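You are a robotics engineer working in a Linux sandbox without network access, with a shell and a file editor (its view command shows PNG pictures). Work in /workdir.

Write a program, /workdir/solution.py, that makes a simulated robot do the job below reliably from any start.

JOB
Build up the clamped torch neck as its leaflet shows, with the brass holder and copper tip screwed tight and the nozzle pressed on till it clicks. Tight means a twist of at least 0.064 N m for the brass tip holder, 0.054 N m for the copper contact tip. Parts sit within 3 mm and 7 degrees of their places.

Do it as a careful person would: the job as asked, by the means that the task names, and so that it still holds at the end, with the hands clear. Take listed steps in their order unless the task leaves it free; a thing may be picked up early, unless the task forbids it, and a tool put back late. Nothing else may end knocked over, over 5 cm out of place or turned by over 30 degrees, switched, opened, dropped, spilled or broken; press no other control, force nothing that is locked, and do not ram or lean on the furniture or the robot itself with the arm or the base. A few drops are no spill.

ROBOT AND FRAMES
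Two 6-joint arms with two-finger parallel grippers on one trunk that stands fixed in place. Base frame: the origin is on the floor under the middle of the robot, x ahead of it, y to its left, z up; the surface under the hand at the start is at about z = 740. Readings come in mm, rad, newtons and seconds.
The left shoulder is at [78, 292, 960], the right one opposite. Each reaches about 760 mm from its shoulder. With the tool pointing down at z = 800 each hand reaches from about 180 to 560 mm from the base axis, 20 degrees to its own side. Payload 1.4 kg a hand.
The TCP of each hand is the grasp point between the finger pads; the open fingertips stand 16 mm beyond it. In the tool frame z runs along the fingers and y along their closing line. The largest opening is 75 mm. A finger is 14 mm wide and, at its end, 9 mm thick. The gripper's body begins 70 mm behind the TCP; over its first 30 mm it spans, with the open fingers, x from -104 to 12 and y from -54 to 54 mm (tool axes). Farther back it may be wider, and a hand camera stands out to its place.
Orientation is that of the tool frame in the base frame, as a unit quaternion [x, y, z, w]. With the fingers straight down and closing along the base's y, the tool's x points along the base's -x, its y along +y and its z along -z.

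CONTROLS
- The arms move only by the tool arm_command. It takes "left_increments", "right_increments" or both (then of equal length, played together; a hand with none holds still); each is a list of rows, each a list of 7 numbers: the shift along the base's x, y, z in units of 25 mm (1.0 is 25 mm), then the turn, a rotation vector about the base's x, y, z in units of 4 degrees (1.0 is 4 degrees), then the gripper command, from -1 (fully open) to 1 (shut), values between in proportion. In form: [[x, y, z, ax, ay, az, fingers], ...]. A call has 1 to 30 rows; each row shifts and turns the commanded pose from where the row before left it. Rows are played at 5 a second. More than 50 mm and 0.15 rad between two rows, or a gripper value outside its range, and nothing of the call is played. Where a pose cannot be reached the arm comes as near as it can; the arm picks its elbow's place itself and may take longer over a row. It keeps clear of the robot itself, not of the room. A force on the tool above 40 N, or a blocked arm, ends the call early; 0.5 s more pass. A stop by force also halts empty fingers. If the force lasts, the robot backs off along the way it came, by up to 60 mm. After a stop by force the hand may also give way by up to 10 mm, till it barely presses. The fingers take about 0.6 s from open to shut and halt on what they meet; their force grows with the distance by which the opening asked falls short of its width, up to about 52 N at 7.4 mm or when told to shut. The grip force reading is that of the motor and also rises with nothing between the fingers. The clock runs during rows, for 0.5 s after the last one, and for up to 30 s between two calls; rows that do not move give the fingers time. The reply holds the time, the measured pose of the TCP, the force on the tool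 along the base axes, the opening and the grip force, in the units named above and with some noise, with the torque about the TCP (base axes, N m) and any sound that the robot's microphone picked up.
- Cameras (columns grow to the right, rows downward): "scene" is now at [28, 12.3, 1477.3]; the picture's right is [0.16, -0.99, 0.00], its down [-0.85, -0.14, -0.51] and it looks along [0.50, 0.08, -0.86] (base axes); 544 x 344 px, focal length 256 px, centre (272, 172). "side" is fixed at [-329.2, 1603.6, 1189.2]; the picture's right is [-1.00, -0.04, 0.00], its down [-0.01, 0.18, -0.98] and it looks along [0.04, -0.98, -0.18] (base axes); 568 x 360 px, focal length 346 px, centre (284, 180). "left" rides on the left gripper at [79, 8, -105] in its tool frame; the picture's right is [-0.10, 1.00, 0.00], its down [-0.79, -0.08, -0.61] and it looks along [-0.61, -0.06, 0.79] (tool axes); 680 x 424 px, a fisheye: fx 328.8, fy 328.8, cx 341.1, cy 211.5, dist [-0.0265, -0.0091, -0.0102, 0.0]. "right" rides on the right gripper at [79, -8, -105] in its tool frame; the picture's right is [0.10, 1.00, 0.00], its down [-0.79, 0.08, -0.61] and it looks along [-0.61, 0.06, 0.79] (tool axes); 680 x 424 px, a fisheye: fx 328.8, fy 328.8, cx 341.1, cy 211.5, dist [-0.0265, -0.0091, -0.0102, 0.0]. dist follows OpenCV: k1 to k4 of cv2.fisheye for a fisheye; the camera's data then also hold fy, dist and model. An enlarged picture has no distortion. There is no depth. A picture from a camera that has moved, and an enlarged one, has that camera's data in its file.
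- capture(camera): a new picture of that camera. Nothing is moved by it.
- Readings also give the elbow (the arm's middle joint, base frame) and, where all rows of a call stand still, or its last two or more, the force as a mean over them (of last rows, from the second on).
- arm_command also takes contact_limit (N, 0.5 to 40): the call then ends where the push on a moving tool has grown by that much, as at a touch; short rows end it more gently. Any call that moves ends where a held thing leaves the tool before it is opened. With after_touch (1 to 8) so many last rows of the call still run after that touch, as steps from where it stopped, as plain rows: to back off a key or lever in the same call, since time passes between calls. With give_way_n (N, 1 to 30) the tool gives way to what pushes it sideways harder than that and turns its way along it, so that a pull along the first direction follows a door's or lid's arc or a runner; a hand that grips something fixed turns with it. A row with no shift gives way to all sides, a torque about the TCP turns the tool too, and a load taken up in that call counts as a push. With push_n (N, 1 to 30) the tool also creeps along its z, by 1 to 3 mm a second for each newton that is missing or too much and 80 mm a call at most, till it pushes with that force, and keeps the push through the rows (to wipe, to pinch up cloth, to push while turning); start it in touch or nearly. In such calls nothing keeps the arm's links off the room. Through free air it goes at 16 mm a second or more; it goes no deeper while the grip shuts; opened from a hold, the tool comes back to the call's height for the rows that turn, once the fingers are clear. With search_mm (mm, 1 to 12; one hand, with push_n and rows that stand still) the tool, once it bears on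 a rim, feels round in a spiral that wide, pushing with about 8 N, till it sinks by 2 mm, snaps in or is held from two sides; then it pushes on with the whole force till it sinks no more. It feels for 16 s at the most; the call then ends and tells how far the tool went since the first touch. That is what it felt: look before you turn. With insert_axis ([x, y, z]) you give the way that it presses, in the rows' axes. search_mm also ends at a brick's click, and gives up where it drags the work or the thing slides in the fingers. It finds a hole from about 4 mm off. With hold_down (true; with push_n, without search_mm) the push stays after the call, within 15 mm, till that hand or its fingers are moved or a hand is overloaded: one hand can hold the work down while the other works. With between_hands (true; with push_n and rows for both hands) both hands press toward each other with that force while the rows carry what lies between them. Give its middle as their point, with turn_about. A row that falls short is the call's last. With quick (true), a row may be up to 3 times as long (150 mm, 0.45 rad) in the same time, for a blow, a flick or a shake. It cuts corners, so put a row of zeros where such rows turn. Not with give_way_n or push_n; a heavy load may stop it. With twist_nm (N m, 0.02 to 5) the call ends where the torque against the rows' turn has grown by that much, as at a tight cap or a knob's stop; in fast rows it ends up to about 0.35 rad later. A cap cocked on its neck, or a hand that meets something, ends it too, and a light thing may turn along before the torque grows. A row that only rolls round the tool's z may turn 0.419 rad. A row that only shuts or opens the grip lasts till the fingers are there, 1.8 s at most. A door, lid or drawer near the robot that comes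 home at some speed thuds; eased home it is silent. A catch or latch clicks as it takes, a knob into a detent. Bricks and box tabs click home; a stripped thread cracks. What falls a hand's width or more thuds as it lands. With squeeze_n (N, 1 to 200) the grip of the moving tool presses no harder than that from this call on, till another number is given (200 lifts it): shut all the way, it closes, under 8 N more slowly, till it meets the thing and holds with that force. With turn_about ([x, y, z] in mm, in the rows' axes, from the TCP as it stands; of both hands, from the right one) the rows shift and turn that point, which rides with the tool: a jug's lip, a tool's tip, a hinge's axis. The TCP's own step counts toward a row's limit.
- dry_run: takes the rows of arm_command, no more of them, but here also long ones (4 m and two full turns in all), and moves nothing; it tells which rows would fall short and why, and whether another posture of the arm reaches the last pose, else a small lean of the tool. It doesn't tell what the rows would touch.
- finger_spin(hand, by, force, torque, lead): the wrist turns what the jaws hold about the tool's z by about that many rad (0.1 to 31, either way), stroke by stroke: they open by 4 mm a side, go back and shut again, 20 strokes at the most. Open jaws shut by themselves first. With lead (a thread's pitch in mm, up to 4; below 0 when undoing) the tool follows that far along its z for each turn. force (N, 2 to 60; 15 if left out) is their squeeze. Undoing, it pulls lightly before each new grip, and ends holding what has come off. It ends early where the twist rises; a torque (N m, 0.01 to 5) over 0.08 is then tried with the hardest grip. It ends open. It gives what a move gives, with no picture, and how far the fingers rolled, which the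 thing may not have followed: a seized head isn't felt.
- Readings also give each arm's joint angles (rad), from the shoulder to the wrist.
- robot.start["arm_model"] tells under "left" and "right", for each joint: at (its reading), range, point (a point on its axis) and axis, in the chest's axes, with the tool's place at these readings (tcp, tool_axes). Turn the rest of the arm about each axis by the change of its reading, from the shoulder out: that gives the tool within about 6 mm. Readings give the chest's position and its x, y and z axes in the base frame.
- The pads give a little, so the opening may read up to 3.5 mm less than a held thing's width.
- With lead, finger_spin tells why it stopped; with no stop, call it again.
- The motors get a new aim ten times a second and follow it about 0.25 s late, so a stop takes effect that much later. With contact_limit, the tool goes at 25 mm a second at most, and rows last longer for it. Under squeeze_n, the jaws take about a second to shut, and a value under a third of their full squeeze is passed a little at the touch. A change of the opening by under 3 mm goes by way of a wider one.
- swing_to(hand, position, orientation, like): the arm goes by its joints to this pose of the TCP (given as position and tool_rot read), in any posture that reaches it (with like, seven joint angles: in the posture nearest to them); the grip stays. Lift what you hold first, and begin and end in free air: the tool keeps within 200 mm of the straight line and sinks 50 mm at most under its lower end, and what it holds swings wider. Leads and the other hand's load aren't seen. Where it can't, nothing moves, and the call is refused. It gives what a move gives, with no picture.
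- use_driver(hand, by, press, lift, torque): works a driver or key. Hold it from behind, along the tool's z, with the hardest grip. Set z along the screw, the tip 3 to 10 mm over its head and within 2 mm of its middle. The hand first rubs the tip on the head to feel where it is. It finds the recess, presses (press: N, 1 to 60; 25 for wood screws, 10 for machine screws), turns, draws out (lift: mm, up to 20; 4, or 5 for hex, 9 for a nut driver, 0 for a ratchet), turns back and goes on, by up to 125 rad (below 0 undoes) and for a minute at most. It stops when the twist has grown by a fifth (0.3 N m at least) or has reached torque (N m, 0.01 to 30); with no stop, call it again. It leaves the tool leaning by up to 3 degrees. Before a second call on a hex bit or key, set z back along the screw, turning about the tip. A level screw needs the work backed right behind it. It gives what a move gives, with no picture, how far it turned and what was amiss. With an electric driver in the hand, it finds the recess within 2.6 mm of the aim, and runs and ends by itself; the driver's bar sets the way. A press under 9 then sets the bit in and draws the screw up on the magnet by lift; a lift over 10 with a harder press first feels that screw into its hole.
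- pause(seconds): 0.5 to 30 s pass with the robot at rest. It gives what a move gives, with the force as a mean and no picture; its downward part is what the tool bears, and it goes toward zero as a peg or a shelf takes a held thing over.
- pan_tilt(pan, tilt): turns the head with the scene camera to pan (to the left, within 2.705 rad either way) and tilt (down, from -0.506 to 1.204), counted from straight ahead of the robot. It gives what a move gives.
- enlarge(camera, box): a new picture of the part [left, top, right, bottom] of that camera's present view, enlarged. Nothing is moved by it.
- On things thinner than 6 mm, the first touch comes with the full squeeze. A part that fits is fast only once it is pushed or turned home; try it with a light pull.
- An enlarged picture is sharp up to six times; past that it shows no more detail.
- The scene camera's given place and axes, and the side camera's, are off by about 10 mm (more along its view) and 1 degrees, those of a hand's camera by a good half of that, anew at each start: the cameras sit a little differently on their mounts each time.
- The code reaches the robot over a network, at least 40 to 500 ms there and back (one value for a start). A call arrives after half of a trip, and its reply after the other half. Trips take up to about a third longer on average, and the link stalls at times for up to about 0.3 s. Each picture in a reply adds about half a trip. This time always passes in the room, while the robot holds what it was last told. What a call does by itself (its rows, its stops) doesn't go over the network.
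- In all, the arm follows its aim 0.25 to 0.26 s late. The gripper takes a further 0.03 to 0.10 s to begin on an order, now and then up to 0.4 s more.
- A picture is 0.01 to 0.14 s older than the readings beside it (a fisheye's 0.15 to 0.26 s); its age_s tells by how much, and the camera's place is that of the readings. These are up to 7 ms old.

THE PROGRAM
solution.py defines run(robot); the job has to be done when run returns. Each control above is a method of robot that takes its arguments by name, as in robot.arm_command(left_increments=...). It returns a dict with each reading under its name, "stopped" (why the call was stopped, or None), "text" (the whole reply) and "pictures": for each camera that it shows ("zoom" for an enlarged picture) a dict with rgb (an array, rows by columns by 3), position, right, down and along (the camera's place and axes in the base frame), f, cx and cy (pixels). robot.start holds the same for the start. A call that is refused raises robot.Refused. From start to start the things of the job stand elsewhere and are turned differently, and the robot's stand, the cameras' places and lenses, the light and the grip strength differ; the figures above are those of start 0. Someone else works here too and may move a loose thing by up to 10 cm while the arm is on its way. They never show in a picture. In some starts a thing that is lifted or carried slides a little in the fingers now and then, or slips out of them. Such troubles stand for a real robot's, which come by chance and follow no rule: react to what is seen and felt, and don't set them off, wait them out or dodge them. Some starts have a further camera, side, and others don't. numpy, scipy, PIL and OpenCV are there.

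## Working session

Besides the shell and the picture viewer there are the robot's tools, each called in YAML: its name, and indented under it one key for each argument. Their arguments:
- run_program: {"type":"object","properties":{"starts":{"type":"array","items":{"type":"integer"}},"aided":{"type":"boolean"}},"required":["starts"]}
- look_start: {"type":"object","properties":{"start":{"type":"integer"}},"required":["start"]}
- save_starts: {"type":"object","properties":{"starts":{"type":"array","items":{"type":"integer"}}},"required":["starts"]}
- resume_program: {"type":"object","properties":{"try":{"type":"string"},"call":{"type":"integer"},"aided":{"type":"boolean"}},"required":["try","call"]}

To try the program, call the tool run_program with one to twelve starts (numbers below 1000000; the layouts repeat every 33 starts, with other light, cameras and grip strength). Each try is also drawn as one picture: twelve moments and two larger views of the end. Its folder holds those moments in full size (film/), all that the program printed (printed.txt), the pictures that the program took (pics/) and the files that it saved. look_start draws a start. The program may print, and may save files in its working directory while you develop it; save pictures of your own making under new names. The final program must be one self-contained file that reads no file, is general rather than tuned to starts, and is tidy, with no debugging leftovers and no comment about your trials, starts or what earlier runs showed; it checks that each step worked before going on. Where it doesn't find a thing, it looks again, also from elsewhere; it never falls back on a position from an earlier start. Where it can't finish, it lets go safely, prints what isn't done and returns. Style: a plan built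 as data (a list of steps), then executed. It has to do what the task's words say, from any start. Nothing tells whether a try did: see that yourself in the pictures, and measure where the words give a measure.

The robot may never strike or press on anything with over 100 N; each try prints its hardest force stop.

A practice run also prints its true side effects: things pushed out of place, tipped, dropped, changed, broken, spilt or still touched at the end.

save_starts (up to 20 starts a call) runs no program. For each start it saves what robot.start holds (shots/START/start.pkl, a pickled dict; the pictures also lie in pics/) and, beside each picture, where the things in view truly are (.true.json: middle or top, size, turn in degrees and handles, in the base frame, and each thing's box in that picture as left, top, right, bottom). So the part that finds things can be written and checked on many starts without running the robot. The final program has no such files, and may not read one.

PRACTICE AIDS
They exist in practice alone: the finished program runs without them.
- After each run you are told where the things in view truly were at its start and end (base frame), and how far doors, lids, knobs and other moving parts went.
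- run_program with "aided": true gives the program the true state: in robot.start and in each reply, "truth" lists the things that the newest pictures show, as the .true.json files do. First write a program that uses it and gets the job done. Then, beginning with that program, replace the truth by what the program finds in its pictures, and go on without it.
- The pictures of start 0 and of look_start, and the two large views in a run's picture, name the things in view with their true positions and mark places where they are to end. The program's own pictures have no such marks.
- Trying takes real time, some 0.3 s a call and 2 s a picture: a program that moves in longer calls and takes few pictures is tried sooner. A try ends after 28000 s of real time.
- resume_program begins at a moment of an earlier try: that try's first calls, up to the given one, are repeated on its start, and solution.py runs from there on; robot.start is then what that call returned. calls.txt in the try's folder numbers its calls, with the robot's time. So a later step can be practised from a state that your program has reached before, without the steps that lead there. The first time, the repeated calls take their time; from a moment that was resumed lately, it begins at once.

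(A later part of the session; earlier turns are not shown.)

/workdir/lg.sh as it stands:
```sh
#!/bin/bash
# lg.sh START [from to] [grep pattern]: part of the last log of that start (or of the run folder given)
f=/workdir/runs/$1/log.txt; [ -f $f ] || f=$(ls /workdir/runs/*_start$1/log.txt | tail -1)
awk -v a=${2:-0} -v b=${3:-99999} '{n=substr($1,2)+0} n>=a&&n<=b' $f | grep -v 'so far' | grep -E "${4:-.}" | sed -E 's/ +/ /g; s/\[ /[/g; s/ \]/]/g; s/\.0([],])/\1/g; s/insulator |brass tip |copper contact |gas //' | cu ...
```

run_program:
  starts: [12,14,3,9,17,19,4,7]
  aided: true

```text
start 12: the program ran to its end; ended at 984 s after 640 calls; force stops 0; side effects: none; picture: runs/041_start12/film.png
truly, at the start (base frame, mm): insulator ring middle [578.0, 41.0, 746.0], turned -51.0 degrees; gas diffuser middle [465.0, -35.0, 752.0], turned -115.0 degrees; brass tip holder middle [336.0, -61.0, 746.0], turned -132.0 degrees; copper contact tip middle [418.0, 0.0, 757.0], turned -154.0 degrees; conical nozzle middle [313.0, 69.0, 778.0], turned -87.0 degrees; yellow control lead middle [168.0, -196.0, 745.0]; blue peg board middle [375.0, 37.0, 753.0], turned -136.0 degrees; yellow plug middle [271.0, -257.0, 749.0], turned -135.0 degrees; yellow plug middle [229.0, -299.0, 749.0], turned -135.0 degrees; black plug middle [176.0, -352.0, 751.0], turned -135.0 degrees; leaflet middle [617.0, -199.0, 873.0], turned -140.0 degrees
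truly, at the end (base frame, mm): insulator ring middle [517.0, -57.0, 861.0], turned -15.0 degrees; brass tip holder middle [517.0, -57.0, 896.0], turned -124.0 degrees; copper contact tip middle [517.0, -57.0, 918.0], turned -127.0 degrees; conical nozzle middle [516.0, -58.0, 905.0], turned -170.0 degrees
Trouble: the brass tip holder lies badly in the fingers.
The copper contact tip resists a twist of 0.153 N m.
Trouble: the nozzle is not between the fingers.
ALL DONE real 1037 s, 640 calls

start 14: the program ran to its end; ended at 1082 s after 659 calls; force stops 0; side effects: none; picture: runs/041_start14/film.png
truly, at the start (base frame, mm): insulator ring middle [575.0, 217.0, 746.0], turned 26.0 degrees; gas diffuser middle [311.0, -51.0, 752.0], turned 0.0 degrees; brass tip holder middle [498.0, -65.0, 753.0], turned 174.0 degrees; copper contact tip middle [494.0, 187.0, 757.0], turned 40.0 degrees; conical nozzle middle [379.0, 82.0, 778.0], turned 75.0 degrees; yellow plug middle [342.0, -257.0, 749.0], turned -135.0 degrees; yellow plug middle [299.0, -299.0, 749.0], turned -135.0 degrees; yellow control lead middle [238.0, -196.0, 745.0]; black plug middle [246.0, -352.0, 751.0], turned -135.0 degrees; black plug middle [204.0, -395.0, 751.0], turned -135.0 degrees; black power lead middle [143.0, -292.0, 746.0]; blue peg board middle [467.0, 35.0, 753.0], turned -135.0 degrees; leaflet middle [708.0, -227.0, 873.0], turned -125.0 degrees; red plug middle [151.0, -448.0, 748.0], turned -135.0 degrees
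truly, at the end (base frame, mm): insulator ring middle [588.0, -57.0, 861.0], turned -51.0 degrees; gas diffuser middle [588.0, -57.0, 895.0], turned -80.0 degrees; brass tip holder middle [588.0, -57.0, 896.0], turned 174.0 degrees; copper contact tip middle [588.0, -57.0, 918.0], turned 109.0 degrees; conical nozzle middle [588.0, -57.0, 905.0], turned 8.0 degrees
Trouble: the insulator ring is not where it was.
Trouble: the copper contact tip lies badly in the fingers.
The copper contact tip resists a twist of 0.173 N m.
ALL DONE real 991 s, 659 calls

start 3: the program ran to its end; ended at 749 s after 513 calls; force stops 0; side effects: none; picture: runs/041_start3/film.png
truly, at the start (base frame, mm): insulator ring middle [345.0, -116.0, 746.0], turned 172.0 degrees; gas diffuser middle [326.0, 32.0, 752.0], turned -40.0 degrees; brass tip holder middle [494.0, -77.0, 753.0], turned 115.0 degrees; copper contact tip middle [362.0, -170.0, 757.0], turned 173.0 degrees; conical nozzle middle [486.0, 16.0, 778.0], turned -179.0 degrees; yellow control lead middle [407.0, -370.0, 745.0]; yellow plug middle [523.0, -340.0, 749.0], turned -90.0 degrees; black power lead middle [408.0, -505.0, 746.0]; yellow plug middle [523.0, -400.0, 749.0], turned -90.0 degrees; blue peg board middle [455.0, -63.0, 753.0], turned -80.0 degrees; black plug middle [523.0, -475.0, 751.0], turned -90.0 degrees; black plug middle [523.0, -535.0, 751.0], turned -90.0 degrees
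truly, at the end (base frame, mm): insulator ring middle [556.0, -24.0, 861.0], turned 126.0 degrees; gas diffuser middle [555.0, -25.0, 895.0], turned -57.0 degrees; copper contact tip middle [556.0, -25.0, 918.0], turned 142.0 degrees; conical nozzle middle [555.0, -25.0, 905.0], turned 149.0 degrees
The copper contact tip resists a twist of 0.142 N m.
ALL DONE real 770 s, 513 calls

start 9: the program ran to its end; ended at 771 s after 524 calls; force stops 0; side effects: none; picture: runs/041_start9/film.png
truly, at the start (base frame, mm): insulator ring middle [339.0, -51.0, 758.0], turned 114.0 degrees; gas diffuser middle [577.0, 103.0, 752.0], turned -148.0 degrees; brass tip holder middle [390.0, -112.0, 753.0], turned 21.0 degrees; copper contact tip middle [337.0, -186.0, 757.0], turned -94.0 degrees; conical nozzle middle [319.0, 43.0, 778.0], turned -48.0 degrees; yellow plug middle [271.0, -257.0, 749.0], turned -135.0 degrees; yellow control lead middle [168.0, -196.0, 745.0]; yellow plug middle [229.0, -299.0, 749.0], turned -135.0 degrees; blue peg board middle [430.0, 58.0, 753.0], turned -136.0 degrees; black plug middle [176.0, -352.0, 751.0], turned -135.0 degrees; black power lead middle [73.0, -292.0, 746.0]; leaflet middle [676.0, -219.0, 873.0], turned -139.0 degrees
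truly, at the end (base frame, mm): insulator ring middle [517.0, -58.0, 861.0], turned 97.0 degrees; gas diffuser middle [516.0, -57.0, 895.0], turned -170.0 degrees; brass tip holder middle [517.0, -57.0, 896.0], turned 57.0 degrees; copper contact tip middle [517.0, -57.0, 918.0], turned -21.0 degrees; conical nozzle middle [516.0, -58.0, 905.0], turned -140.0 degrees
Trouble: the right arm stopped short: stopped in row 29 (right hand): the arm was blocked (forearm on something outside); the commanded pose is now the measured one.
The copper contact tip resists a twist of 0.129 N m.
ALL DONE real 769 s, 524 calls

start 17: the program ran to its end; ended at 824 s after 511 calls; force stops 0; side effects: none; picture: runs/041_start17/film.png
truly, at the start (base frame, mm): insulator ring middle [506.0, -177.0, 746.0], turned 19.0 degrees; gas diffuser middle [355.0, 120.0, 752.0], turned -66.0 degrees; brass tip holder middle [451.0, 83.0, 753.0], turned -19.0 degrees; copper contact tip middle [308.0, -1.0, 757.0], turned 0.0 degrees; conical nozzle middle [353.0, -200.0, 778.0], turned -142.0 degrees; blue peg board middle [406.0, 5.0, 753.0], turned -90.0 degrees; yellow control lead middle [407.0, -320.0, 745.0]; yellow plug middle [523.0, -290.0, 749.0], turned -90.0 degrees; yellow plug middle [523.0, -350.0, 749.0], turned -90.0 degrees; black power lead middle [408.0, -455.0, 746.0]; black plug middle [523.0, -425.0, 751.0], turned -90.0 degrees
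truly, at the end (base frame, mm): insulator ring middle [557.0, 25.0, 861.0], turned 65.0 degrees; gas diffuser middle [556.0, 25.0, 895.0], turned -49.0 degrees; brass tip holder middle [556.0, 25.0, 896.0], turned 1.0 degrees; copper contact tip middle [556.0, 25.0, 918.0], turned 75.0 degrees; conical nozzle middle [555.0, 25.0, 905.0], turned -77.0 degrees
The copper contact tip resists a twist of 0.177 N m.
ALL DONE real 774 s, 511 calls

start 19: the program ran to its end; ended at 808 s after 531 calls; force stops 0; side effects: none; picture: runs/041_start19/film.png
truly, at the start (base frame, mm): insulator ring middle [364.0, 28.0, 746.0], turned 31.0 degrees; gas diffuser middle [410.0, -143.0, 752.0], turned 83.0 degrees; brass tip holder middle [553.0, 55.0, 753.0], turned -130.0 degrees; copper contact tip middle [452.0, 124.0, 757.0], turned -41.0 degrees; conical nozzle middle [519.0, 123.0, 790.0], turned 97.0 degrees; yellow control lead middle [238.0, -196.0, 745.0]; yellow plug middle [342.0, -257.0, 749.0], turned -135.0 degrees; yellow plug middle [299.0, -299.0, 749.0], turned -135.0 degrees; black power lead middle [143.0, -292.0, 746.0]; blue peg board middle [467.0, 35.0, 753.0], turned -135.0 degrees; black plug middle [246.0, -352.0, 751.0], turned -135.0 degrees; black plug middle [204.0, -395.0, 751.0], turned -135.0 degrees; red plug middle [151.0, -448.0, 748.0], turned -135.0 degrees
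truly, at the end (base frame, mm): insulator ring middle [588.0, -57.0, 861.0], turned 26.0 degrees; gas diffuser middle [588.0, -58.0, 895.0], turned 16.0 degrees; brass tip holder middle [588.0, -57.0, 896.0], turned -124.0 degrees; copper contact tip middle [588.0, -57.0, 918.0], turned -18.0 degrees; conical nozzle middle [587.0, -58.0, 905.0], turned 99.0 degrees
The copper contact tip resists a twist of 0.157 N m.
ALL DONE real 800 s, 531 calls

start 4: the program ran to its end; ended at 792 s after 515 calls; force stops 0; side effects: none; picture: runs/041_start4/film.png
truly, at the start (base frame, mm): insulator ring middle [327.0, -151.0, 746.0], turned -155.0 degrees; gas diffuser middle [482.0, -207.0, 752.0], turned -54.0 degrees; brass tip holder middle [333.0, 147.0, 753.0], turned -125.0 degrees; copper contact tip middle [533.0, 55.0, 757.0], turned 137.0 degrees; conical nozzle middle [427.0, 134.0, 778.0], turned -172.0 degrees; yellow control lead middle [407.0, -370.0, 745.0]; yellow plug middle [523.0, -340.0, 749.0], turned -90.0 degrees; black power lead middle [408.0, -505.0, 746.0]; yellow plug middle [523.0, -400.0, 749.0], turned -90.0 degrees; black plug middle [523.0, -475.0, 751.0], turned -90.0 degrees; blue peg board middle [406.0, -45.0, 753.0], turned -90.0 degrees; black plug middle [523.0, -535.0, 751.0], turned -90.0 degrees
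truly, at the end (base frame, mm): insulator ring middle [556.0, -24.0, 861.0], turned 159.0 degrees; gas diffuser middle [555.0, -25.0, 895.0], turned -25.0 degrees; brass tip holder middle [556.0, -25.0, 896.0], turned 178.0 degrees; copper contact tip middle [556.0, -25.0, 918.0], turned 165.0 degrees; conical nozzle middle [555.0, -25.0, 905.0], turned -159.0 degrees
The copper contact tip resists a twist of 0.172 N m.
ALL DONE real 802 s, 515 calls

start 7: the program ran to its end; ended at 800 s after 559 calls; force stops 0; side effects: none; picture: runs/041_start7/film.png
truly, at the start (base frame, mm): insulator ring middle [340.0, 24.0, 746.0], turned -92.0 degrees; gas diffuser middle [472.0, -124.0, 752.0], turned 175.0 degrees; brass tip holder middle [337.0, -213.0, 753.0], turned 180.0 degrees; copper contact tip middle [355.0, 78.0, 757.0], turned -46.0 degrees; conical nozzle middle [486.0, 99.0, 778.0], turned 34.0 degrees; yellow control lead middle [407.0, -370.0, 745.0]; blue peg board middle [406.0, -45.0, 753.0], turned -90.0 degrees; yellow plug middle [523.0, -340.0, 749.0], turned -90.0 degrees; black power lead middle [408.0, -505.0, 746.0]; yellow plug middle [523.0, -400.0, 749.0], turned -90.0 degrees; black plug middle [523.0, -475.0, 751.0], turned -90.0 degrees; black plug middle [523.0, -535.0, 751.0], turned -90.0 degrees
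truly, at the end (base frame, mm): insulator ring middle [556.0, -24.0, 861.0], turned -137.0 degrees; brass tip holder middle [556.0, -25.0, 896.0], turned 118.0 degrees; copper contact tip middle [556.0, -25.0, 918.0], turned -61.0 degrees; conical nozzle middle [555.0, -26.0, 905.0], turned -14.0 degrees
Trouble: the insulator ring is not where it was.
The copper contact tip resists a twist of 0.122 N m.
ALL DONE real 779 s, 559 calls
```

```bash
cd /workdir; ./lg.sh 9 | grep -B5 -A6 'blocked' | cut -c1-190 | head -16; echo; ./lg.sh 12 | grep -B6 -A3 'Trouble' | cut -c1-160; echo; ./lg.sh 14 | grep -B6 -A1 'lies badly' | cut -c1-160
```

```text
[281 406s] see diffuser held [-0.29 -0.25 -2.86 -0.4 0.65 -0.] 0.82 172 | rel [0.49 -0.84 -0.48] gap 17.9 ([517, -57, 895], -168, 1, [883, 907])
[285 411s] neck r [0.05 -0.02 0.11 0.01 0.02 -0.] 0.91 259
[286 411s] see diffuser on [-0.12 -0.05 0.32 -0.05 0.02 -0.] 0.86 260 | rel [-0.12 -0.05 0.32] gap 33.7 ([517, -57, 895], -168, 0, [883, 907])
[286 411s] STEP 6 real 459
[286 411s] plan tip r c0 l45 lo11 o14 p10 [345.88 -189.35 767.27] z[10.4 39.16] yaw -105.1 None
[288 420s] !! arm_command stopped in row 29 (right hand): the arm was blocked (forearm on something outside); the commanded pose is now the measured one
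[288 420s] Trouble: the right arm stopped short: stopped in row 29 (right hand): the arm was blocked (forearm on something outside); the commanded pose is now the measure
[290 423s] plan tip r c0 l45 lo11 o14 p10 [344.6 -184.58 767.27] z[28.56 -28.62] yaw 135.1 None
[293 434s] travel r [0.76 0.37 2.28 0.54 2.32 1.52] shift [0. 0. 0.]
[295 435s] see tip loose [-1.18 2.31 1.1 -0.2 0.01 0.] 0.97 148 | rel [-179.76 -128.56 -141.89] gap 23.9 ([337, -186, 757], -94, 0, [740, 774])
[295 435s] plan tip r c0 l45 lo11 o14 p10 [344.58 -184.58 767.26] z[28.65 -28.65] yaw 135.0 None
[299 440s] see tip loose [0.47 -1.19 -0.32 -0.5 -0.16 0.] 0.92 149 | rel [-178.07 -132.07 -143.32] gap 23.9 ([337, -186, 757], -94, 0, [740, 774])
[302 444s] shut gap 8.3 54.6 miss [0.57 0.18 -0.85] F [-1.6 -1.7 -1.2]

[139 205s] shut gap 12.6 53.5 miss [0.39 -0.05 0.02] F [-2.9 1.1 -0.7]
[142 208s] see holder held [-0.82 -0.01 -0.29 -0.03 1.07 0.29] 0.66 243 | rel [-75.61 247.52 -103.98] gap 12.6 ([455, 187, 779], -89, 90, [770, 788])
[143 208s] see holder held [-0.05 -0.05 -0.58 2.78 0.53 0.18] 0.83 243 | rel [-75.56 247.49 -104.25] gap 12.6 ([455, 187, 779], -89, 90, [770, 788])
[146 220s] travel l [0.67 0.48 2.03 -0.75 1.56 0.05] shift [0. 0. 0.]
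[148 221s] neck l [0.3 -0.45 -0.84 0.1 -0.14 -0.15] 0.74 231
[149 221s] see holder held [2.38 -1.94 -1.77 -1.2 -1.02 26.8] 0.93 197 | rel [1.31 -0.37 27.05] gap 10.9 ([519, -58, 923], 171, 1, [910, 936])
[149 221s] Trouble: the holder lies badly in the fingers.
[150 225s] foot [1.43 0.75 65.44 -1.25 0.36] miss [-0.53 -0.16 -1.94] F [-0.3 0. -3.1]
[152 231s] travel l [0.93 1.01 1.15 0.9 1.2 0.94] shift [0. 0. 0.]
[154 232s] see holder held [-0.04 -0.54 -2.03 0.98 -0.71 0.02] 0.95 216 | rel [-266.31 -69.2 -102.58] gap 10.7 ([268, -128, 776], -94, 89, [768, 784])
--
[576 880s] see nozzle loose [-0.49 0.23 0.07 -0.97 0.06 -0.] 0.85 512 | rel [-204.02 127.58 -142.93] gap 41.5 ([313, 69, 778], -87, 0, [740, 816])
[579 885s] shut gap 25.5 54.0 miss [0.49 0.49 -0.14] F [0.2 -0.1 1.7]
[582 888s] see nozzle held [0.43 -0.81 -0.06 -0.39 -0.39 0.] 0.70 376 | rel [-204.27 125.53 -111.36] gap 25.5 ([312, 67, 809], -87, 0, [771, 847])
[583 888s] see nozzle held [0.49 -1.12 -0.05 -0.72 -0.46 0.01] 0.70 377 | rel [-204.21 125.22 -111.35] gap 25.5 ([312, 67, 809], -87, 0, [771, 847])
[585 896s] travel r [0.48 0.42 1.44 0.51 1.58 0.01] shift [0. 0. 0.]
[587 897s] neck r [0.65 -1.33 -0.47 -0.03 -0.01 -0.05] 0.91 98
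[587 897s] Trouble: the nozzle is not between the fingers.
[591 906s] travel r [-0. 0.01 0.88 1.51 1.57 0.] shift [-0.46 1.09 0.49]
[609 906s] merit nozzle 0.62
[609 906s] found nozzle (array([472.7 , -283.44, 755.12]), 87) ([515, -58, 916], -170, 2, [877, 955])

[396 656s] travel r [0.43 0.78 0.98 0.67 1.59 -0.04] shift [0. 0. 0.]
[398 657s] neck r [-0.21 -0.11 0.02 -0.04 -0.06 0.01] 0.93 228
[399 657s] see tip held [-0.18 -0.11 0.07 0.04 -0.08 -0.] 0.92 87 | rel [-0.62 0.05 48.4] gap 7.7 ([588, -57, 948], 5, 2, [931, 965])
[400 661s] foot [0.31 0.41 37.8 0.16 0.01] miss [0.17 0.55 0.8] F [0.5 -0.6 1.4]
[402 662s] neck r [-0.17 -0.01 -0.26 -0.09 -0.05 0.01] 0.93 256
[403 662s] see tip held [5.86 2.72 -0.56 5.76 -12.23 0.] 0.99 77 | rel [5.96 3.03 37.56] gap 7.7 ([592, -55, 937], 5, 12, [919, 954])
[403 662s] Trouble: the tip lies badly in the fingers.
[404 666s] foot [6.48 -0.35 76.23 -13.45 -0.02] miss [-0.07 -0.15 -0.93] F [-2.1 -0.1 -0.6]
```

```bash
cd /workdir; ls; wc -l src/*.py; cat mk.sh; cat dev.sol
```

```text
__pycache__
benches.pkl
cal.py
dbg.py
dev.py
dev.sol
devrun.py
ed.py
exp.py
heads.pkl
ims.py
kin.py
last.sh
lg.sh
lib.py
mk.sh
mont.py
neckfits.pkl
o1.txt
old
pics
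poses.pkl
prof
runs
shapefit.py
shots
solution.py
src
start0
t1.py
t10.py
t11.py
t12.py
t2.py
t3.py
t4.py
t5.py
t6.py
t7.py
t8.out
t8.py
t9.py
v
v.sh
vis.py
  104 src/a_geometry.py
  188 src/b_shapes.py
  148 src/c_vision.py
   89 src/d_kinematics.py
  189 src/e_bench.py
  266 src/f_arm.py
  145 src/g_calibrate.py
  115 src/h_survey.py
   73 src/i_finder.py
  164 src/j_grasp.py
  235 src/k_work.py
  168 src/l_job.py
 1884 total
#!/bin/bash
# lib.py = all sources; "mk.sh final" also makes it the solution
cd /workdir && cat src/*.py > lib.py && python -m py_compile lib.py && { [ "$1" = final ] && cp lib.py solution.py; true; }
import sys; sys.path.insert(0,'/workdir')
import devrun
def run(robot): devrun.run(robot)
```

```bash
cd /workdir; cat src/a_geometry.py src/b_shapes.py src/c_vision.py
```

```text
import math
from dataclasses import dataclass, field
from itertools import product

import cv2
import numpy as np

UP = np.array([0.0, 0.0, 1.0])
DEG = np.pi / 180


# ---------------------------------------------------------------- geometry (mm, rad; poses are 4 x 4)

def unit(v):
    v = np.asarray(v, float)
    return v / np.linalg.norm(v, axis=-1, keepdims=True)


def rotation(vector):
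    x, y, z = map(float, vector)
    angle = math.hypot(x, y, z) or 1.0
    s, c = math.sin(angle) / angle, 2 * (math.sin(angle / 2) / angle) ** 2
    return np.array([[1 - c * (y * y + z * z), c * x * y - s * z, c * x * z + s * y],
                     [c * x * y + s * z, 1 - c * (x * x + z * z), c * y * z - s * x],
                     [c * x * z - s * y, c * y * z + s * x, 1 - c * (x * x + y * y)]])


def rotvec(R):
    half = np.array([R[2, 1] - R[1, 2], R[0, 2] - R[2, 0], R[1, 0] - R[0, 1]]) / 2
    if np.trace(R) > 2.99:
        return half * (1 + half @ half / 6)
    return cv2.Rodrigues(np.ascontiguousarray(R))[0].ravel()


def swing(a, b):
    """The shortest rotation that takes direction a to direction b."""
    axis = np.cross(a, b)
    if np.linalg.norm(axis) < 1e-9:
        return np.eye(3) if np.dot(a, b) > 0 else rotation(np.pi * unit(np.cross(a, [1, 2, 3])))
    return rotation(unit(axis) * np.arctan2(np.linalg.norm(axis), np.dot(a, b)))


def frame(p=(0, 0, 0), R=None):
    T = np.eye(4)
    T[:3, 3] = p
    if R is not None:
        T[:3, :3] = R
    return T


def spun(angle, p=(0, 0, 0)):
    return frame(p, rotation(angle * UP))


def inverse(T):
    return frame(-T[:3, 3] @ T[:3, :3], T[:3, :3].T)


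def carry(T, points):
    return np.asarray(points, float) @ T[:3, :3].T + T[:3, 3]


def nudged(T, step):
    """T shifted by step[:3] and turned about its own origin by the rotation vector step[3:]."""
    return frame(T[:3, 3] + step[:3], rotation(step[3:]) @ T[:3, :3])


def difference(T, start):
    """The step that nudges start into T."""
    return np.r_[T[:3, 3] - start[:3, 3], rotvec(T[:3, :3] @ start[:3, :3].T)]


def turned(T, angle, centre, axis=UP):
    R = rotation(np.asarray(axis) * angle)
    return frame(centre - R @ centre, R) @ T


def raised(T, height):
    return frame(height * UP) @ T


def backed(T, distance):
    return T @ frame(-distance * UP)


def spread(shift, turn):
    """The covariance of a pose from standard deviations in mm and degrees."""
    return np.diag(np.r_[np.broadcast_to(shift, 3), np.broadcast_to(turn, 3) * DEG] ** 2)


def tilt_of(T):
    return np.arccos(np.clip(T[2, 2], -1, 1))


def angle_between(A, B):
    return np.arccos(np.clip(((A[:3, :3] * B[:3, :3]).sum() - 1) / 2, -1, 1))


def heading(v):
    return np.arctan2(v[1], v[0])


def wrapped(angle, period=2 * np.pi):
    return (angle + period / 2) % period - period / 2


# ---------------------------------------------------------------- shapes, with the edges a camera sees of them

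def segments(pairs, step, trim=0.7):
    """Points along straight edges, and the edges' directions."""
    points, directions = [np.zeros((0, 3))], [np.zeros((0, 3))]
    for a, b in pairs:
        a, b = np.asarray(a, float), np.asarray(b, float)
        length = np.linalg.norm(b - a)
        count = max(2, int(length / step))
        points.append(a + np.linspace(trim, length - trim, count)[:, None] * (b - a) / length)
        directions.append(np.tile((b - a) / length, (count, 1)))
    return np.vstack(points), np.vstack(directions)


def circle(r, z, step):
    count = max(16, int(2 * np.pi * r / step))
    angle = np.arange(count) * 2 * np.pi / count
    out = np.c_[np.cos(angle), np.sin(angle), np.zeros(count)]
    return out * r + z * UP, np.cross(UP, out), out


def joined(edge_sets):
    return tuple(np.vstack(column) for column in zip(*edge_sets))


def behind_convex(points, eye, normals, limits):
    """Which points are hidden by the convex solid normals . x <= limits."""
    room, rate = limits - points @ normals.T, (eye - points) @ normals.T
    at = room / np.where(abs(rate) < 1e-9, 1e-9, rate)
    enter = np.where(rate < 0, at, 0).max(1)
    return np.maximum(enter, 0) < np.where(rate >= 0, at, 1).min(1)


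class Lathe:
    """A turned solid: the (r, z) corners of its section, anticlockwise, and the rims that show as lines."""
    GRID = 0.05

    def __init__(self, section, rims=(), bevels=()):
        self.section, self.rims, self.bevels = np.array(section, float), rims, bevels
        self.low = self.section[:, 1].min() - 1
        cells = np.round((self.section - [0, self.low]) / self.GRID).astype(np.int32)
        solid = cv2.fillPoly(np.zeros(cells.max(0)[::-1] + 20, np.uint8), [cells], 1)
        self.solid = cv2.erode(solid, np.ones((5, 5), np.uint8)).astype(bool)

    def hides(self, points, eye):
        along = points[:, None] + np.geomspace(0.3, 90, 48)[:, None] * unit(eye - points)[:, None]
        row = np.clip((along[..., 2] - self.low) / self.GRID, 0, self.solid.shape[0] - 1).astype(int)
        column = np.minimum(np.hypot(along[..., 0], along[..., 1]) / self.GRID, self.solid.shape[1] - 1)
        return self.solid[row, column.astype(int)].any(1)

    def edges(self, eye, step):
        sides = np.roll(self.section, -1, 0) - self.section
        found, flanks = [], []
        for k, (r, z) in enumerate(self.section):
            dr, dz = sides[k]
            if r > 0:
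                points, directions, out = circle(r, z, step)
                facing = [((out * s[1] - UP * s[0]) * (eye - points)).sum(1) > 0 for s in (sides[k - 1], sides[k])]
                convex = sides[k - 1, 0] * dz > sides[k - 1, 1] * dr
                keep = ((facing[0] != facing[1]) & convex) | ((r, z) in self.rims)
                if (r, z) in self.bevels:
                    keep |= (eye[2] - z) * (z - self.section[:, 1].mean()) > 0
                found.append((points[keep], directions[keep]))
            cosine = (r + (eye[2] - z) * dr / dz) / max(np.hypot(*eye[:2]), 1e-6) if dz > 2 else 1
            if abs(cosine) < 0.98:
                for angle in heading(eye) + np.arccos(cosine) * np.array([-1, 1]):
                    out = np.array([np.cos(angle), np.sin(angle), 0])
                    flanks.append((out * r + UP * z, out * (r + dr) + UP * (z + dz)))
        points, directions = joined(found + [segments(flanks, step, 0.4)])
        seen = ~self.hides(points, eye)
        return points[seen], directions[seen]


class Prism:
    """A bar along z whose sides stand at even angles, this far from its axis; the first one faces x."""

    def __init__(self, sides, length, bore=None, stride=1):
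        self.length, self.bore, self.stride, self.count = length, bore, stride, len(sides)
        angle = np.arange(self.count) * 2 * np.pi / self.count
        self.faces = np.vstack([np.c_[np.cos(angle), np.sin(angle), 0 * angle], UP, -UP])
        self.limits = np.r_[sides, length, 0]
        meeting = [[k, (k + 1) % self.count, -1] for k in range(self.count)]
        self.corners = np.array([np.linalg.solve(self.faces[three], self.limits[three] - 0.07) for three in meeting])

    def hides(self, points, eye):
        return behind_convex(points, eye, self.faces, self.limits - 0.1)

    def edges(self, eye, step):
        *facing, top, bottom = self.faces @ eye > self.limits
        low, high, sides = self.corners, self.corners + (self.length - 0.15) * UP, range(self.count)
        pairs = [(low[k - 1], high[k - 1]) for k in sides if facing[k - 1] or facing[k]]
        pairs += [(high[k - 1], high[k]) for k in sides if facing[k] or top]
        pairs += [(low[k - 1], low[k]) for k in sides if facing[k] or bottom]
        holes = [circle(self.bore, z, step)[:2] for z, seen in ((self.length, top), (0, bottom)) if seen and self.bore]
        return joined([segments(pairs, step * self.stride)] + holes)


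def tube(outer, bore, length, bevel):
    rims = [(r, z) for r in (outer, bore) for z in (bevel, length - bevel)]
    return Lathe([(bore + bevel, 0), (outer - bevel, 0), (outer, bevel), (outer, length - bevel),
                  (outer - bevel, length), (bore + bevel, length), (bore, length - bevel), (bore, bevel)], bevels=rims)


class Fingers:
    """The two fingertips in the tool frame, at a given opening."""
    OUTER = (((7, 2.97, 15), (7, 7.82, -12)), ((7, 8.9, -14), (7, 16.36, -32)), ((6.5, 0.3, 16), (6.5, 2.3, 16)))
    INNER = (((6, 0, 16), (-4, 0, 16)), ((-6, -0.11, 14.5), (-30, 0.94, -9)))
    FACES = np.array([[0, -1, 0], [1, 0, 0], [0, 0, 1], [-0.7, 0, 0.71], [0, 0.96, 0.27], [0, 0, -1]])
    LIMITS = np.array([0.3, 7.8, 16.8, 15.4, 7.8, 70])

    def __init__(self, gap):
        self.half = np.array([0, gap / 2, 0])

    def hides(self, points, eye):
        return np.any([behind_convex(points * side - self.half, eye * side - self.half, self.FACES, self.LIMITS)
                       for side in ([1, 1, 1], [1, -1, 1])], 0)

    def edges(self, eye, step):
        pairs = []
        for side in (1, -1):
            lines = self.OUTER + (self.INNER if side * eye[1] < self.half[1] - 3 else ())
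            pairs += [(np.array(line) + self.half) * [1, side, 1] for line in lines]
        return segments(pairs, step, 0.4)


class Plate:
    """The clamp's black foot with its white label, in the frame of the neck's top face."""
    CENTRE, HALF, THICK = np.array([0, -70, -143.8]), np.array([34.55, 94.6]), 7.4
    LABEL = np.array([[-33, -51], [-20.25, -51], [-20.25, 51], [-33, 51]])
    BODY = (((0, -50, -79), (0, -132, -117), 24), ((0, -50, -79), (0, 0, -52), 12), ((0, -100, -135), (0, -100, -115), 20))
    WITH_NECK = BODY + (((0, 0, -52), (0, 0, 0), 15),)

    def hides(self, points, eye, rods=BODY):
        hidden = np.zeros(len(points), bool)
        sight = unit(eye - points)[:, None]
        for a, b, radius in rods:
            to_axis = np.linspace(a, b, 14)[None] - points[:, None]
            ahead = np.maximum((to_axis * sight).sum(-1, keepdims=True), 0)
            hidden |= (np.linalg.norm(to_axis - ahead * sight, axis=-1) < radius).any(1)
        return hidden

    def edges(self, eye, step):
        corners = np.c_[self.HALF * [[-1, -1], [1, -1], [1, 1], [-1, 1]], np.zeros(4)] + self.CENTRE
        label = np.c_[self.LABEL, np.full(4, self.THICK)] + self.CENTRE
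        pairs = [(label[k - 1], label[k]) for k in range(4)]
        for k in range(4):
            facing = np.cross(corners[k] - corners[k - 1], UP) @ (eye - corners[k]) > 0
            lift = UP * (0.35 if facing else self.THICK - 0.35)
            pairs.append((corners[k - 1] + lift, corners[k] + lift))
        points, directions = segments(pairs, 3 * step, 1.5)
        seen = ~self.hides(points, eye, self.WITH_NECK)
        return points[seen], directions[seen]


class Stack:
    """Shapes fixed to one another, as (shape, pose); only the edges of the first few may count."""

    def __init__(self, members, shown=None):
        self.members, self.shown = [(shape, pose, inverse(pose)) for shape, pose in members], shown

    def hides(self, points, eye, skip=None):
        return np.any([shape.hides(carry(back, points), carry(back, eye)) & (shape is not skip)
                       for shape, _, back in self.members], 0)

    def edges(self, eye, step):
        found = []
        for shape, pose, back in self.members[:self.shown]:
            points, directions = shape.edges(carry(back, eye), step)
            points, directions = carry(pose, points), directions @ pose[:3, :3].T
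            seen = ~self.hides(points, eye, shape) if len(self.members) > 1 else slice(None)
            found.append((points[seen], directions[seen]))
        return joined(found)


PLATE = Plate()
BOARD = Prism([160, 28, 160, 28], 12, stride=4)
STAND = Prism([122, 440, 122, 440], 64)
NECK = Lathe([(0, -37.4), (12.87, -37.4), (13.45, -36.82), (13.45, -28.68), (12.87, -28.1), (9.8, -28.1), (9.8, -9.93),
              (9.95, -9.92), (9.95, -7.45), (9.8, -7.44), (9.8, -1.22), (8.58, 0), (2.7, 0), (2.7, 6.4), (2.08, 7.85),
              (0, 7.85)], [(9.8, -28.1), (9.95, -9.92), (9.95, -7.45)])
RING = tube(14.6, 10.43, 11.9, 0.56)
HOLDER = Prism([6] * 6, 26, bore=3.38)
DIFFUSER = tube(9.78, 7.45, 24, 0.52)
TIP = Lathe([(0, 0), (2, 0), (2.87, 1.35), (2.87, 8.1), (4.95, 8.1), (4.95, 26), (3.15, 33.3), (2.55, 34), (0, 34)])
NOZZLE = Lathe([(10.6, 0), (12.8, 0), (13.5, 0.7), (13.5, 5.4), (13.6, 5.5), (13.6, 15.5), (13.5, 15.6), (13.5, 54),
                (10.2, 76), (7.9, 76), (10.6, 54)], [(13.6, 5.5), (13.6, 15.5), (10.2, 76), (7.9, 76)])


# ---------------------------------------------------------------- fitting shapes to pictures

def camera_pose(picture):
    u, _, vt = np.linalg.svd(np.array([picture["right"], picture["down"], picture["along"]], float).T)
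    return frame(picture["position"], u @ vt)


class View:
    """An undistorted picture, the pose of its camera, and the things in it that may hide others."""

    def __init__(self, picture, pose, blockers=(), shrink=3):
        self.rgb, self.pose, self.blockers, self.shrink = np.asarray(picture["rgb"]), pose, list(blockers), shrink
        self.f, self.centre = picture["f"], np.array([picture["cx"], picture["cy"]]) - 0.5
        smooth = cv2.GaussianBlur(self.rgb.astype(np.float32), (0, 0), 1.0)
        self.level = cv2.GaussianBlur(smooth.mean(-1), (0, 0), 3) + 25
        self.gradient = [cv2.Sobel(smooth, -1, 1 - k, k) / 8 for k in (0, 1)]
        self.small = cv2.resize(self.rgb.astype(np.float32), None, fx=1 / shrink, fy=1 / shrink,
                                interpolation=cv2.INTER_AREA)
        gx, gy = (cv2.Sobel(np.log(self.small + 25), -1, 1 - k, k) / 8 for k in (0, 1))
        xx, yy, xy = (gx * gx).sum(-1), (gy * gy).sum(-1), (gx * gy).sum(-1)
        self.field = (np.dstack([xx - yy, 2 * xy]) / (xx + yy + 0.02 ** 2)[..., None]).astype(np.float32)

    @property
    def eye(self):
        return self.pose[:3, 3]

    def project(self, points):
        local = (points - self.eye) @ self.pose[:3, :3]
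        return self.centre + self.f * local[..., :2] / local[..., 2:]

    def ray(self, pixels):
        flat = (np.asarray(pixels, float) - self.centre) / self.f
        return unit(np.concatenate([flat, np.ones(flat.shape[:-1] + (1,))], -1) @ self.pose[:3, :3].T)

    def shows(self, pixels, border=4):
        return ((pixels > border) & (pixels < np.array(self.rgb.shape[1::-1]) - border)).all(-1)

    def outline(self, shape, pose, step=0.6, whole=False, hidden=False):
        """The visible edge points of a shape: in space, in the picture, and their normals in the picture."""
        points, directions = shape.edges(carry(inverse(pose), self.eye), step)
        points, directions = carry(pose, points), directions @ pose[:3, :3].T
        keep = np.ones(len(points), bool) if whole else self.shows(self.project(points))
        for blocker, place in self.blockers:
            if blocker is not shape and not hidden:
                back = inverse(place)
                keep &= ~blocker.hides(carry(back, points), carry(back, self.eye))
        points, directions = points[keep], directions[keep]
        pixels = self.project(points)
        along = unit(self.project(points + 0.01 * directions) - pixels)
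        return points, pixels, along[:, ::-1] * [-1, 1]

    def edges_near(self, pixels, normals, reach, most=5):
        """The picture's edges along each point's normal: their distances, and how clear they are (0 to 1)."""
        offsets = np.arange(-reach - 0.5, reach + 0.51, 0.5)
        across = 0
        for aside in (-1.5, 0, 1.5):
            at = pixels[:, None] + offsets[:, None] * normals[:, None] + aside * (normals[:, ::-1] * [1, -1])[:, None]
            across = across + sum(cv2.remap(self.gradient[k], at.astype(np.float32), None, cv2.INTER_LINEAR)
                                  * normals[:, k, None, None] for k in (0, 1)) / 3
        strength = np.linalg.norm(across, axis=-1)
        left, middle, right = strength[:, :-2], strength[:, 1:-1], strength[:, 2:]
        level = cv2.remap(self.level, at.astype(np.float32), None, cv2.INTER_LINEAR, borderValue=255)
        peaks = middle * ((middle >= left) & (middle > right)) / level[:, 1:-1]
        distance = offsets[1:-1] + 0.5 * np.clip(0.5 * (left - right) / np.minimum(left - 2 * middle + right, -1e-9), -1, 1)
        best = np.argsort(-peaks, axis=1)[:, :most]
        return np.take_along_axis(distance, best, 1), np.clip((np.take_along_axis(peaks, best, 1) - 0.006) / 0.02, 0, 1)


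class Fit:
    """The pose at which shapes lie best on the edges in some views, given a prior pose and its covariance."""
    PIXEL_ERROR = 2.5
    THOROUGH, QUICK = ((14, 160), (9, 160), (4, 30), (2.5, 1)), ((12, 40), (5, 10))

    def __init__(self, pairs, prior, covariance, start=None, rounds=THOROUGH):
        self.prior, self.stiffness = prior, np.linalg.inv(covariance)
        self.pose, self.score, self.count = prior if start is None else start, 0.0, 0
        self.information, self.random = np.zeros((6, 6)), np.random.default_rng(0)
        for reach, tries in rounds:
            found = [self.measure(view, shape, reach) for view, shape in pairs]
            found = [edges for edges in found if edges is not None]
            if sum(len(edges[0]) for edges in found) < 12:
                self.score = 0.0
                return
            self.improve(*(np.concatenate(column) for column in zip(*found)), reach, tries)

    def measure(self, view, shape, reach):
        points, pixels, normals = view.outline(shape, self.pose)
        if len(points):
            motions = list(np.eye(3)) + [np.cross(axis, points - self.pose[:3, 3]) for axis in np.eye(3)]
            slopes = [((view.project(points + 1e-4 * m) - pixels) * normals).sum(1) * 1e4 for m in motions]
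            return np.array(slopes).T, *view.edges_near(pixels, normals, reach)

    def improve(self, slopes, distance, clarity, reach, tries):
        """Pulls many scattered poses to the edges nearest them, and keeps the one that ends best."""
        self.count, stride = len(slopes), -(-len(slopes) // 160) if tries > 1 else 1
        slopes, distance, clarity = slopes[::stride], distance[::stride], clarity[::stride]
        to_prior, worth = difference(self.prior, self.pose), stride / self.PIXEL_ERROR ** 2
        scatter = np.linalg.inv(slopes.T @ slopes / len(slopes) * (5 / reach) ** 2 + self.stiffness)
        steps = self.random.normal(size=(tries, 6)) @ np.linalg.cholesky(scatter).T * np.linspace(0, 1.3, tries)[:, None]
        products = (slopes[:, :, None] * slopes[:, None]).reshape(-1, 36)
        for width in np.geomspace(0.3 * reach + 0.5, 0.9, 8):
            miss = (distance.T[:, None] - steps @ slopes.T).astype(np.float32)
            trust = clarity.T[:, None].astype(np.float32) / (1 + (miss / np.float32(width)) ** 2) ** 2
            trust *= trust.max(0) / (trust.sum(0) + 1e-6) * worth
            information = (trust.sum(0) @ products).reshape(-1, 6, 6)
            pull = (trust * miss).sum(0) @ slopes + (to_prior - steps) @ self.stiffness
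            steps = steps + np.linalg.solve(information + self.stiffness, pull[..., None])[..., 0]
        miss = distance.T[:, None] - steps @ slopes.T
        agreement = (clarity.T[:, None] * np.exp(-(miss / 1.2) ** 2)).max(0).sum(1)
        best = np.argmax(agreement * worth - 0.5 * (((steps - to_prior) @ self.stiffness) * (steps - to_prior)).sum(1))
        self.pose, self.information = nudged(self.pose, steps[best]), information[best]
        self.score = float((clarity.T * (abs(miss[:, best]) < 1.2)).max(0).mean())


def candidates(view, shape, poses, radius):
    """Slides the outline of each pose over the picture; gives (match, moved pose), the best first."""
    found = []
    for pose in poses:
        distance = np.linalg.norm(pose[:3, 3] - view.eye)
        margin = int(radius * view.f / distance / view.shrink) + 1
        _, pixels, normals = view.outline(shape, pose, 1.0, whole=True, hidden=radius > 10)
        if len(pixels) < 12:
            continue
        cells = np.round((pixels + 0.5) / view.shrink - 0.5).astype(int)
        low, size = cells.min(0), np.ptp(cells, axis=0) + 1
        if size.max() > 600:
            continue
        template = np.zeros((size[1], size[0], 2), np.float32)
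        np.add.at(template, tuple((cells - low).T[::-1]),
                  np.c_[normals[:, 0] ** 2 - normals[:, 1] ** 2, 2 * normals[:, 0] * normals[:, 1]])
        window = cv2.warpAffine(view.field, np.c_[np.eye(2), margin - low], tuple(int(n) for n in size + 2 * margin))
        _, match, _, place = cv2.minMaxLoc(cv2.matchTemplate(window, template, cv2.TM_CCORR) / len(pixels))
        sight = view.ray(view.project(pose[:3, 3]) + (np.array(place) - margin) * view.shrink)
        found.append((match, frame(view.eye + sight * distance, pose[:3, :3])))
    return sorted(found, key=lambda item: -item[0])


def locate(view, shape, prior, covariance, radius, attitudes=(np.eye(3),)):
    """Finds a shape that may be off its prior pose by up to radius, and fits it."""
    sight = prior[:3, 3] - view.eye
    steps = int(radius / (0.025 * np.linalg.norm(sight)) + 0.8)
    poses = [frame(view.eye + sight * 1.025 ** k, prior[:3, :3] @ R) for k in range(-steps, steps + 1) for R in attitudes]
    starts = [pose for _, pose in candidates(view, shape, poses, radius)[:4]] or [prior]
    fits = [Fit([(view, shape)], frame(prior[:3, 3], pose[:3, :3]), covariance, pose, Fit.QUICK) for pose in starts]
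    best = max(fits, key=lambda fit: fit.score)
    return Fit([(view, shape)], best.prior, covariance, best.pose)
```

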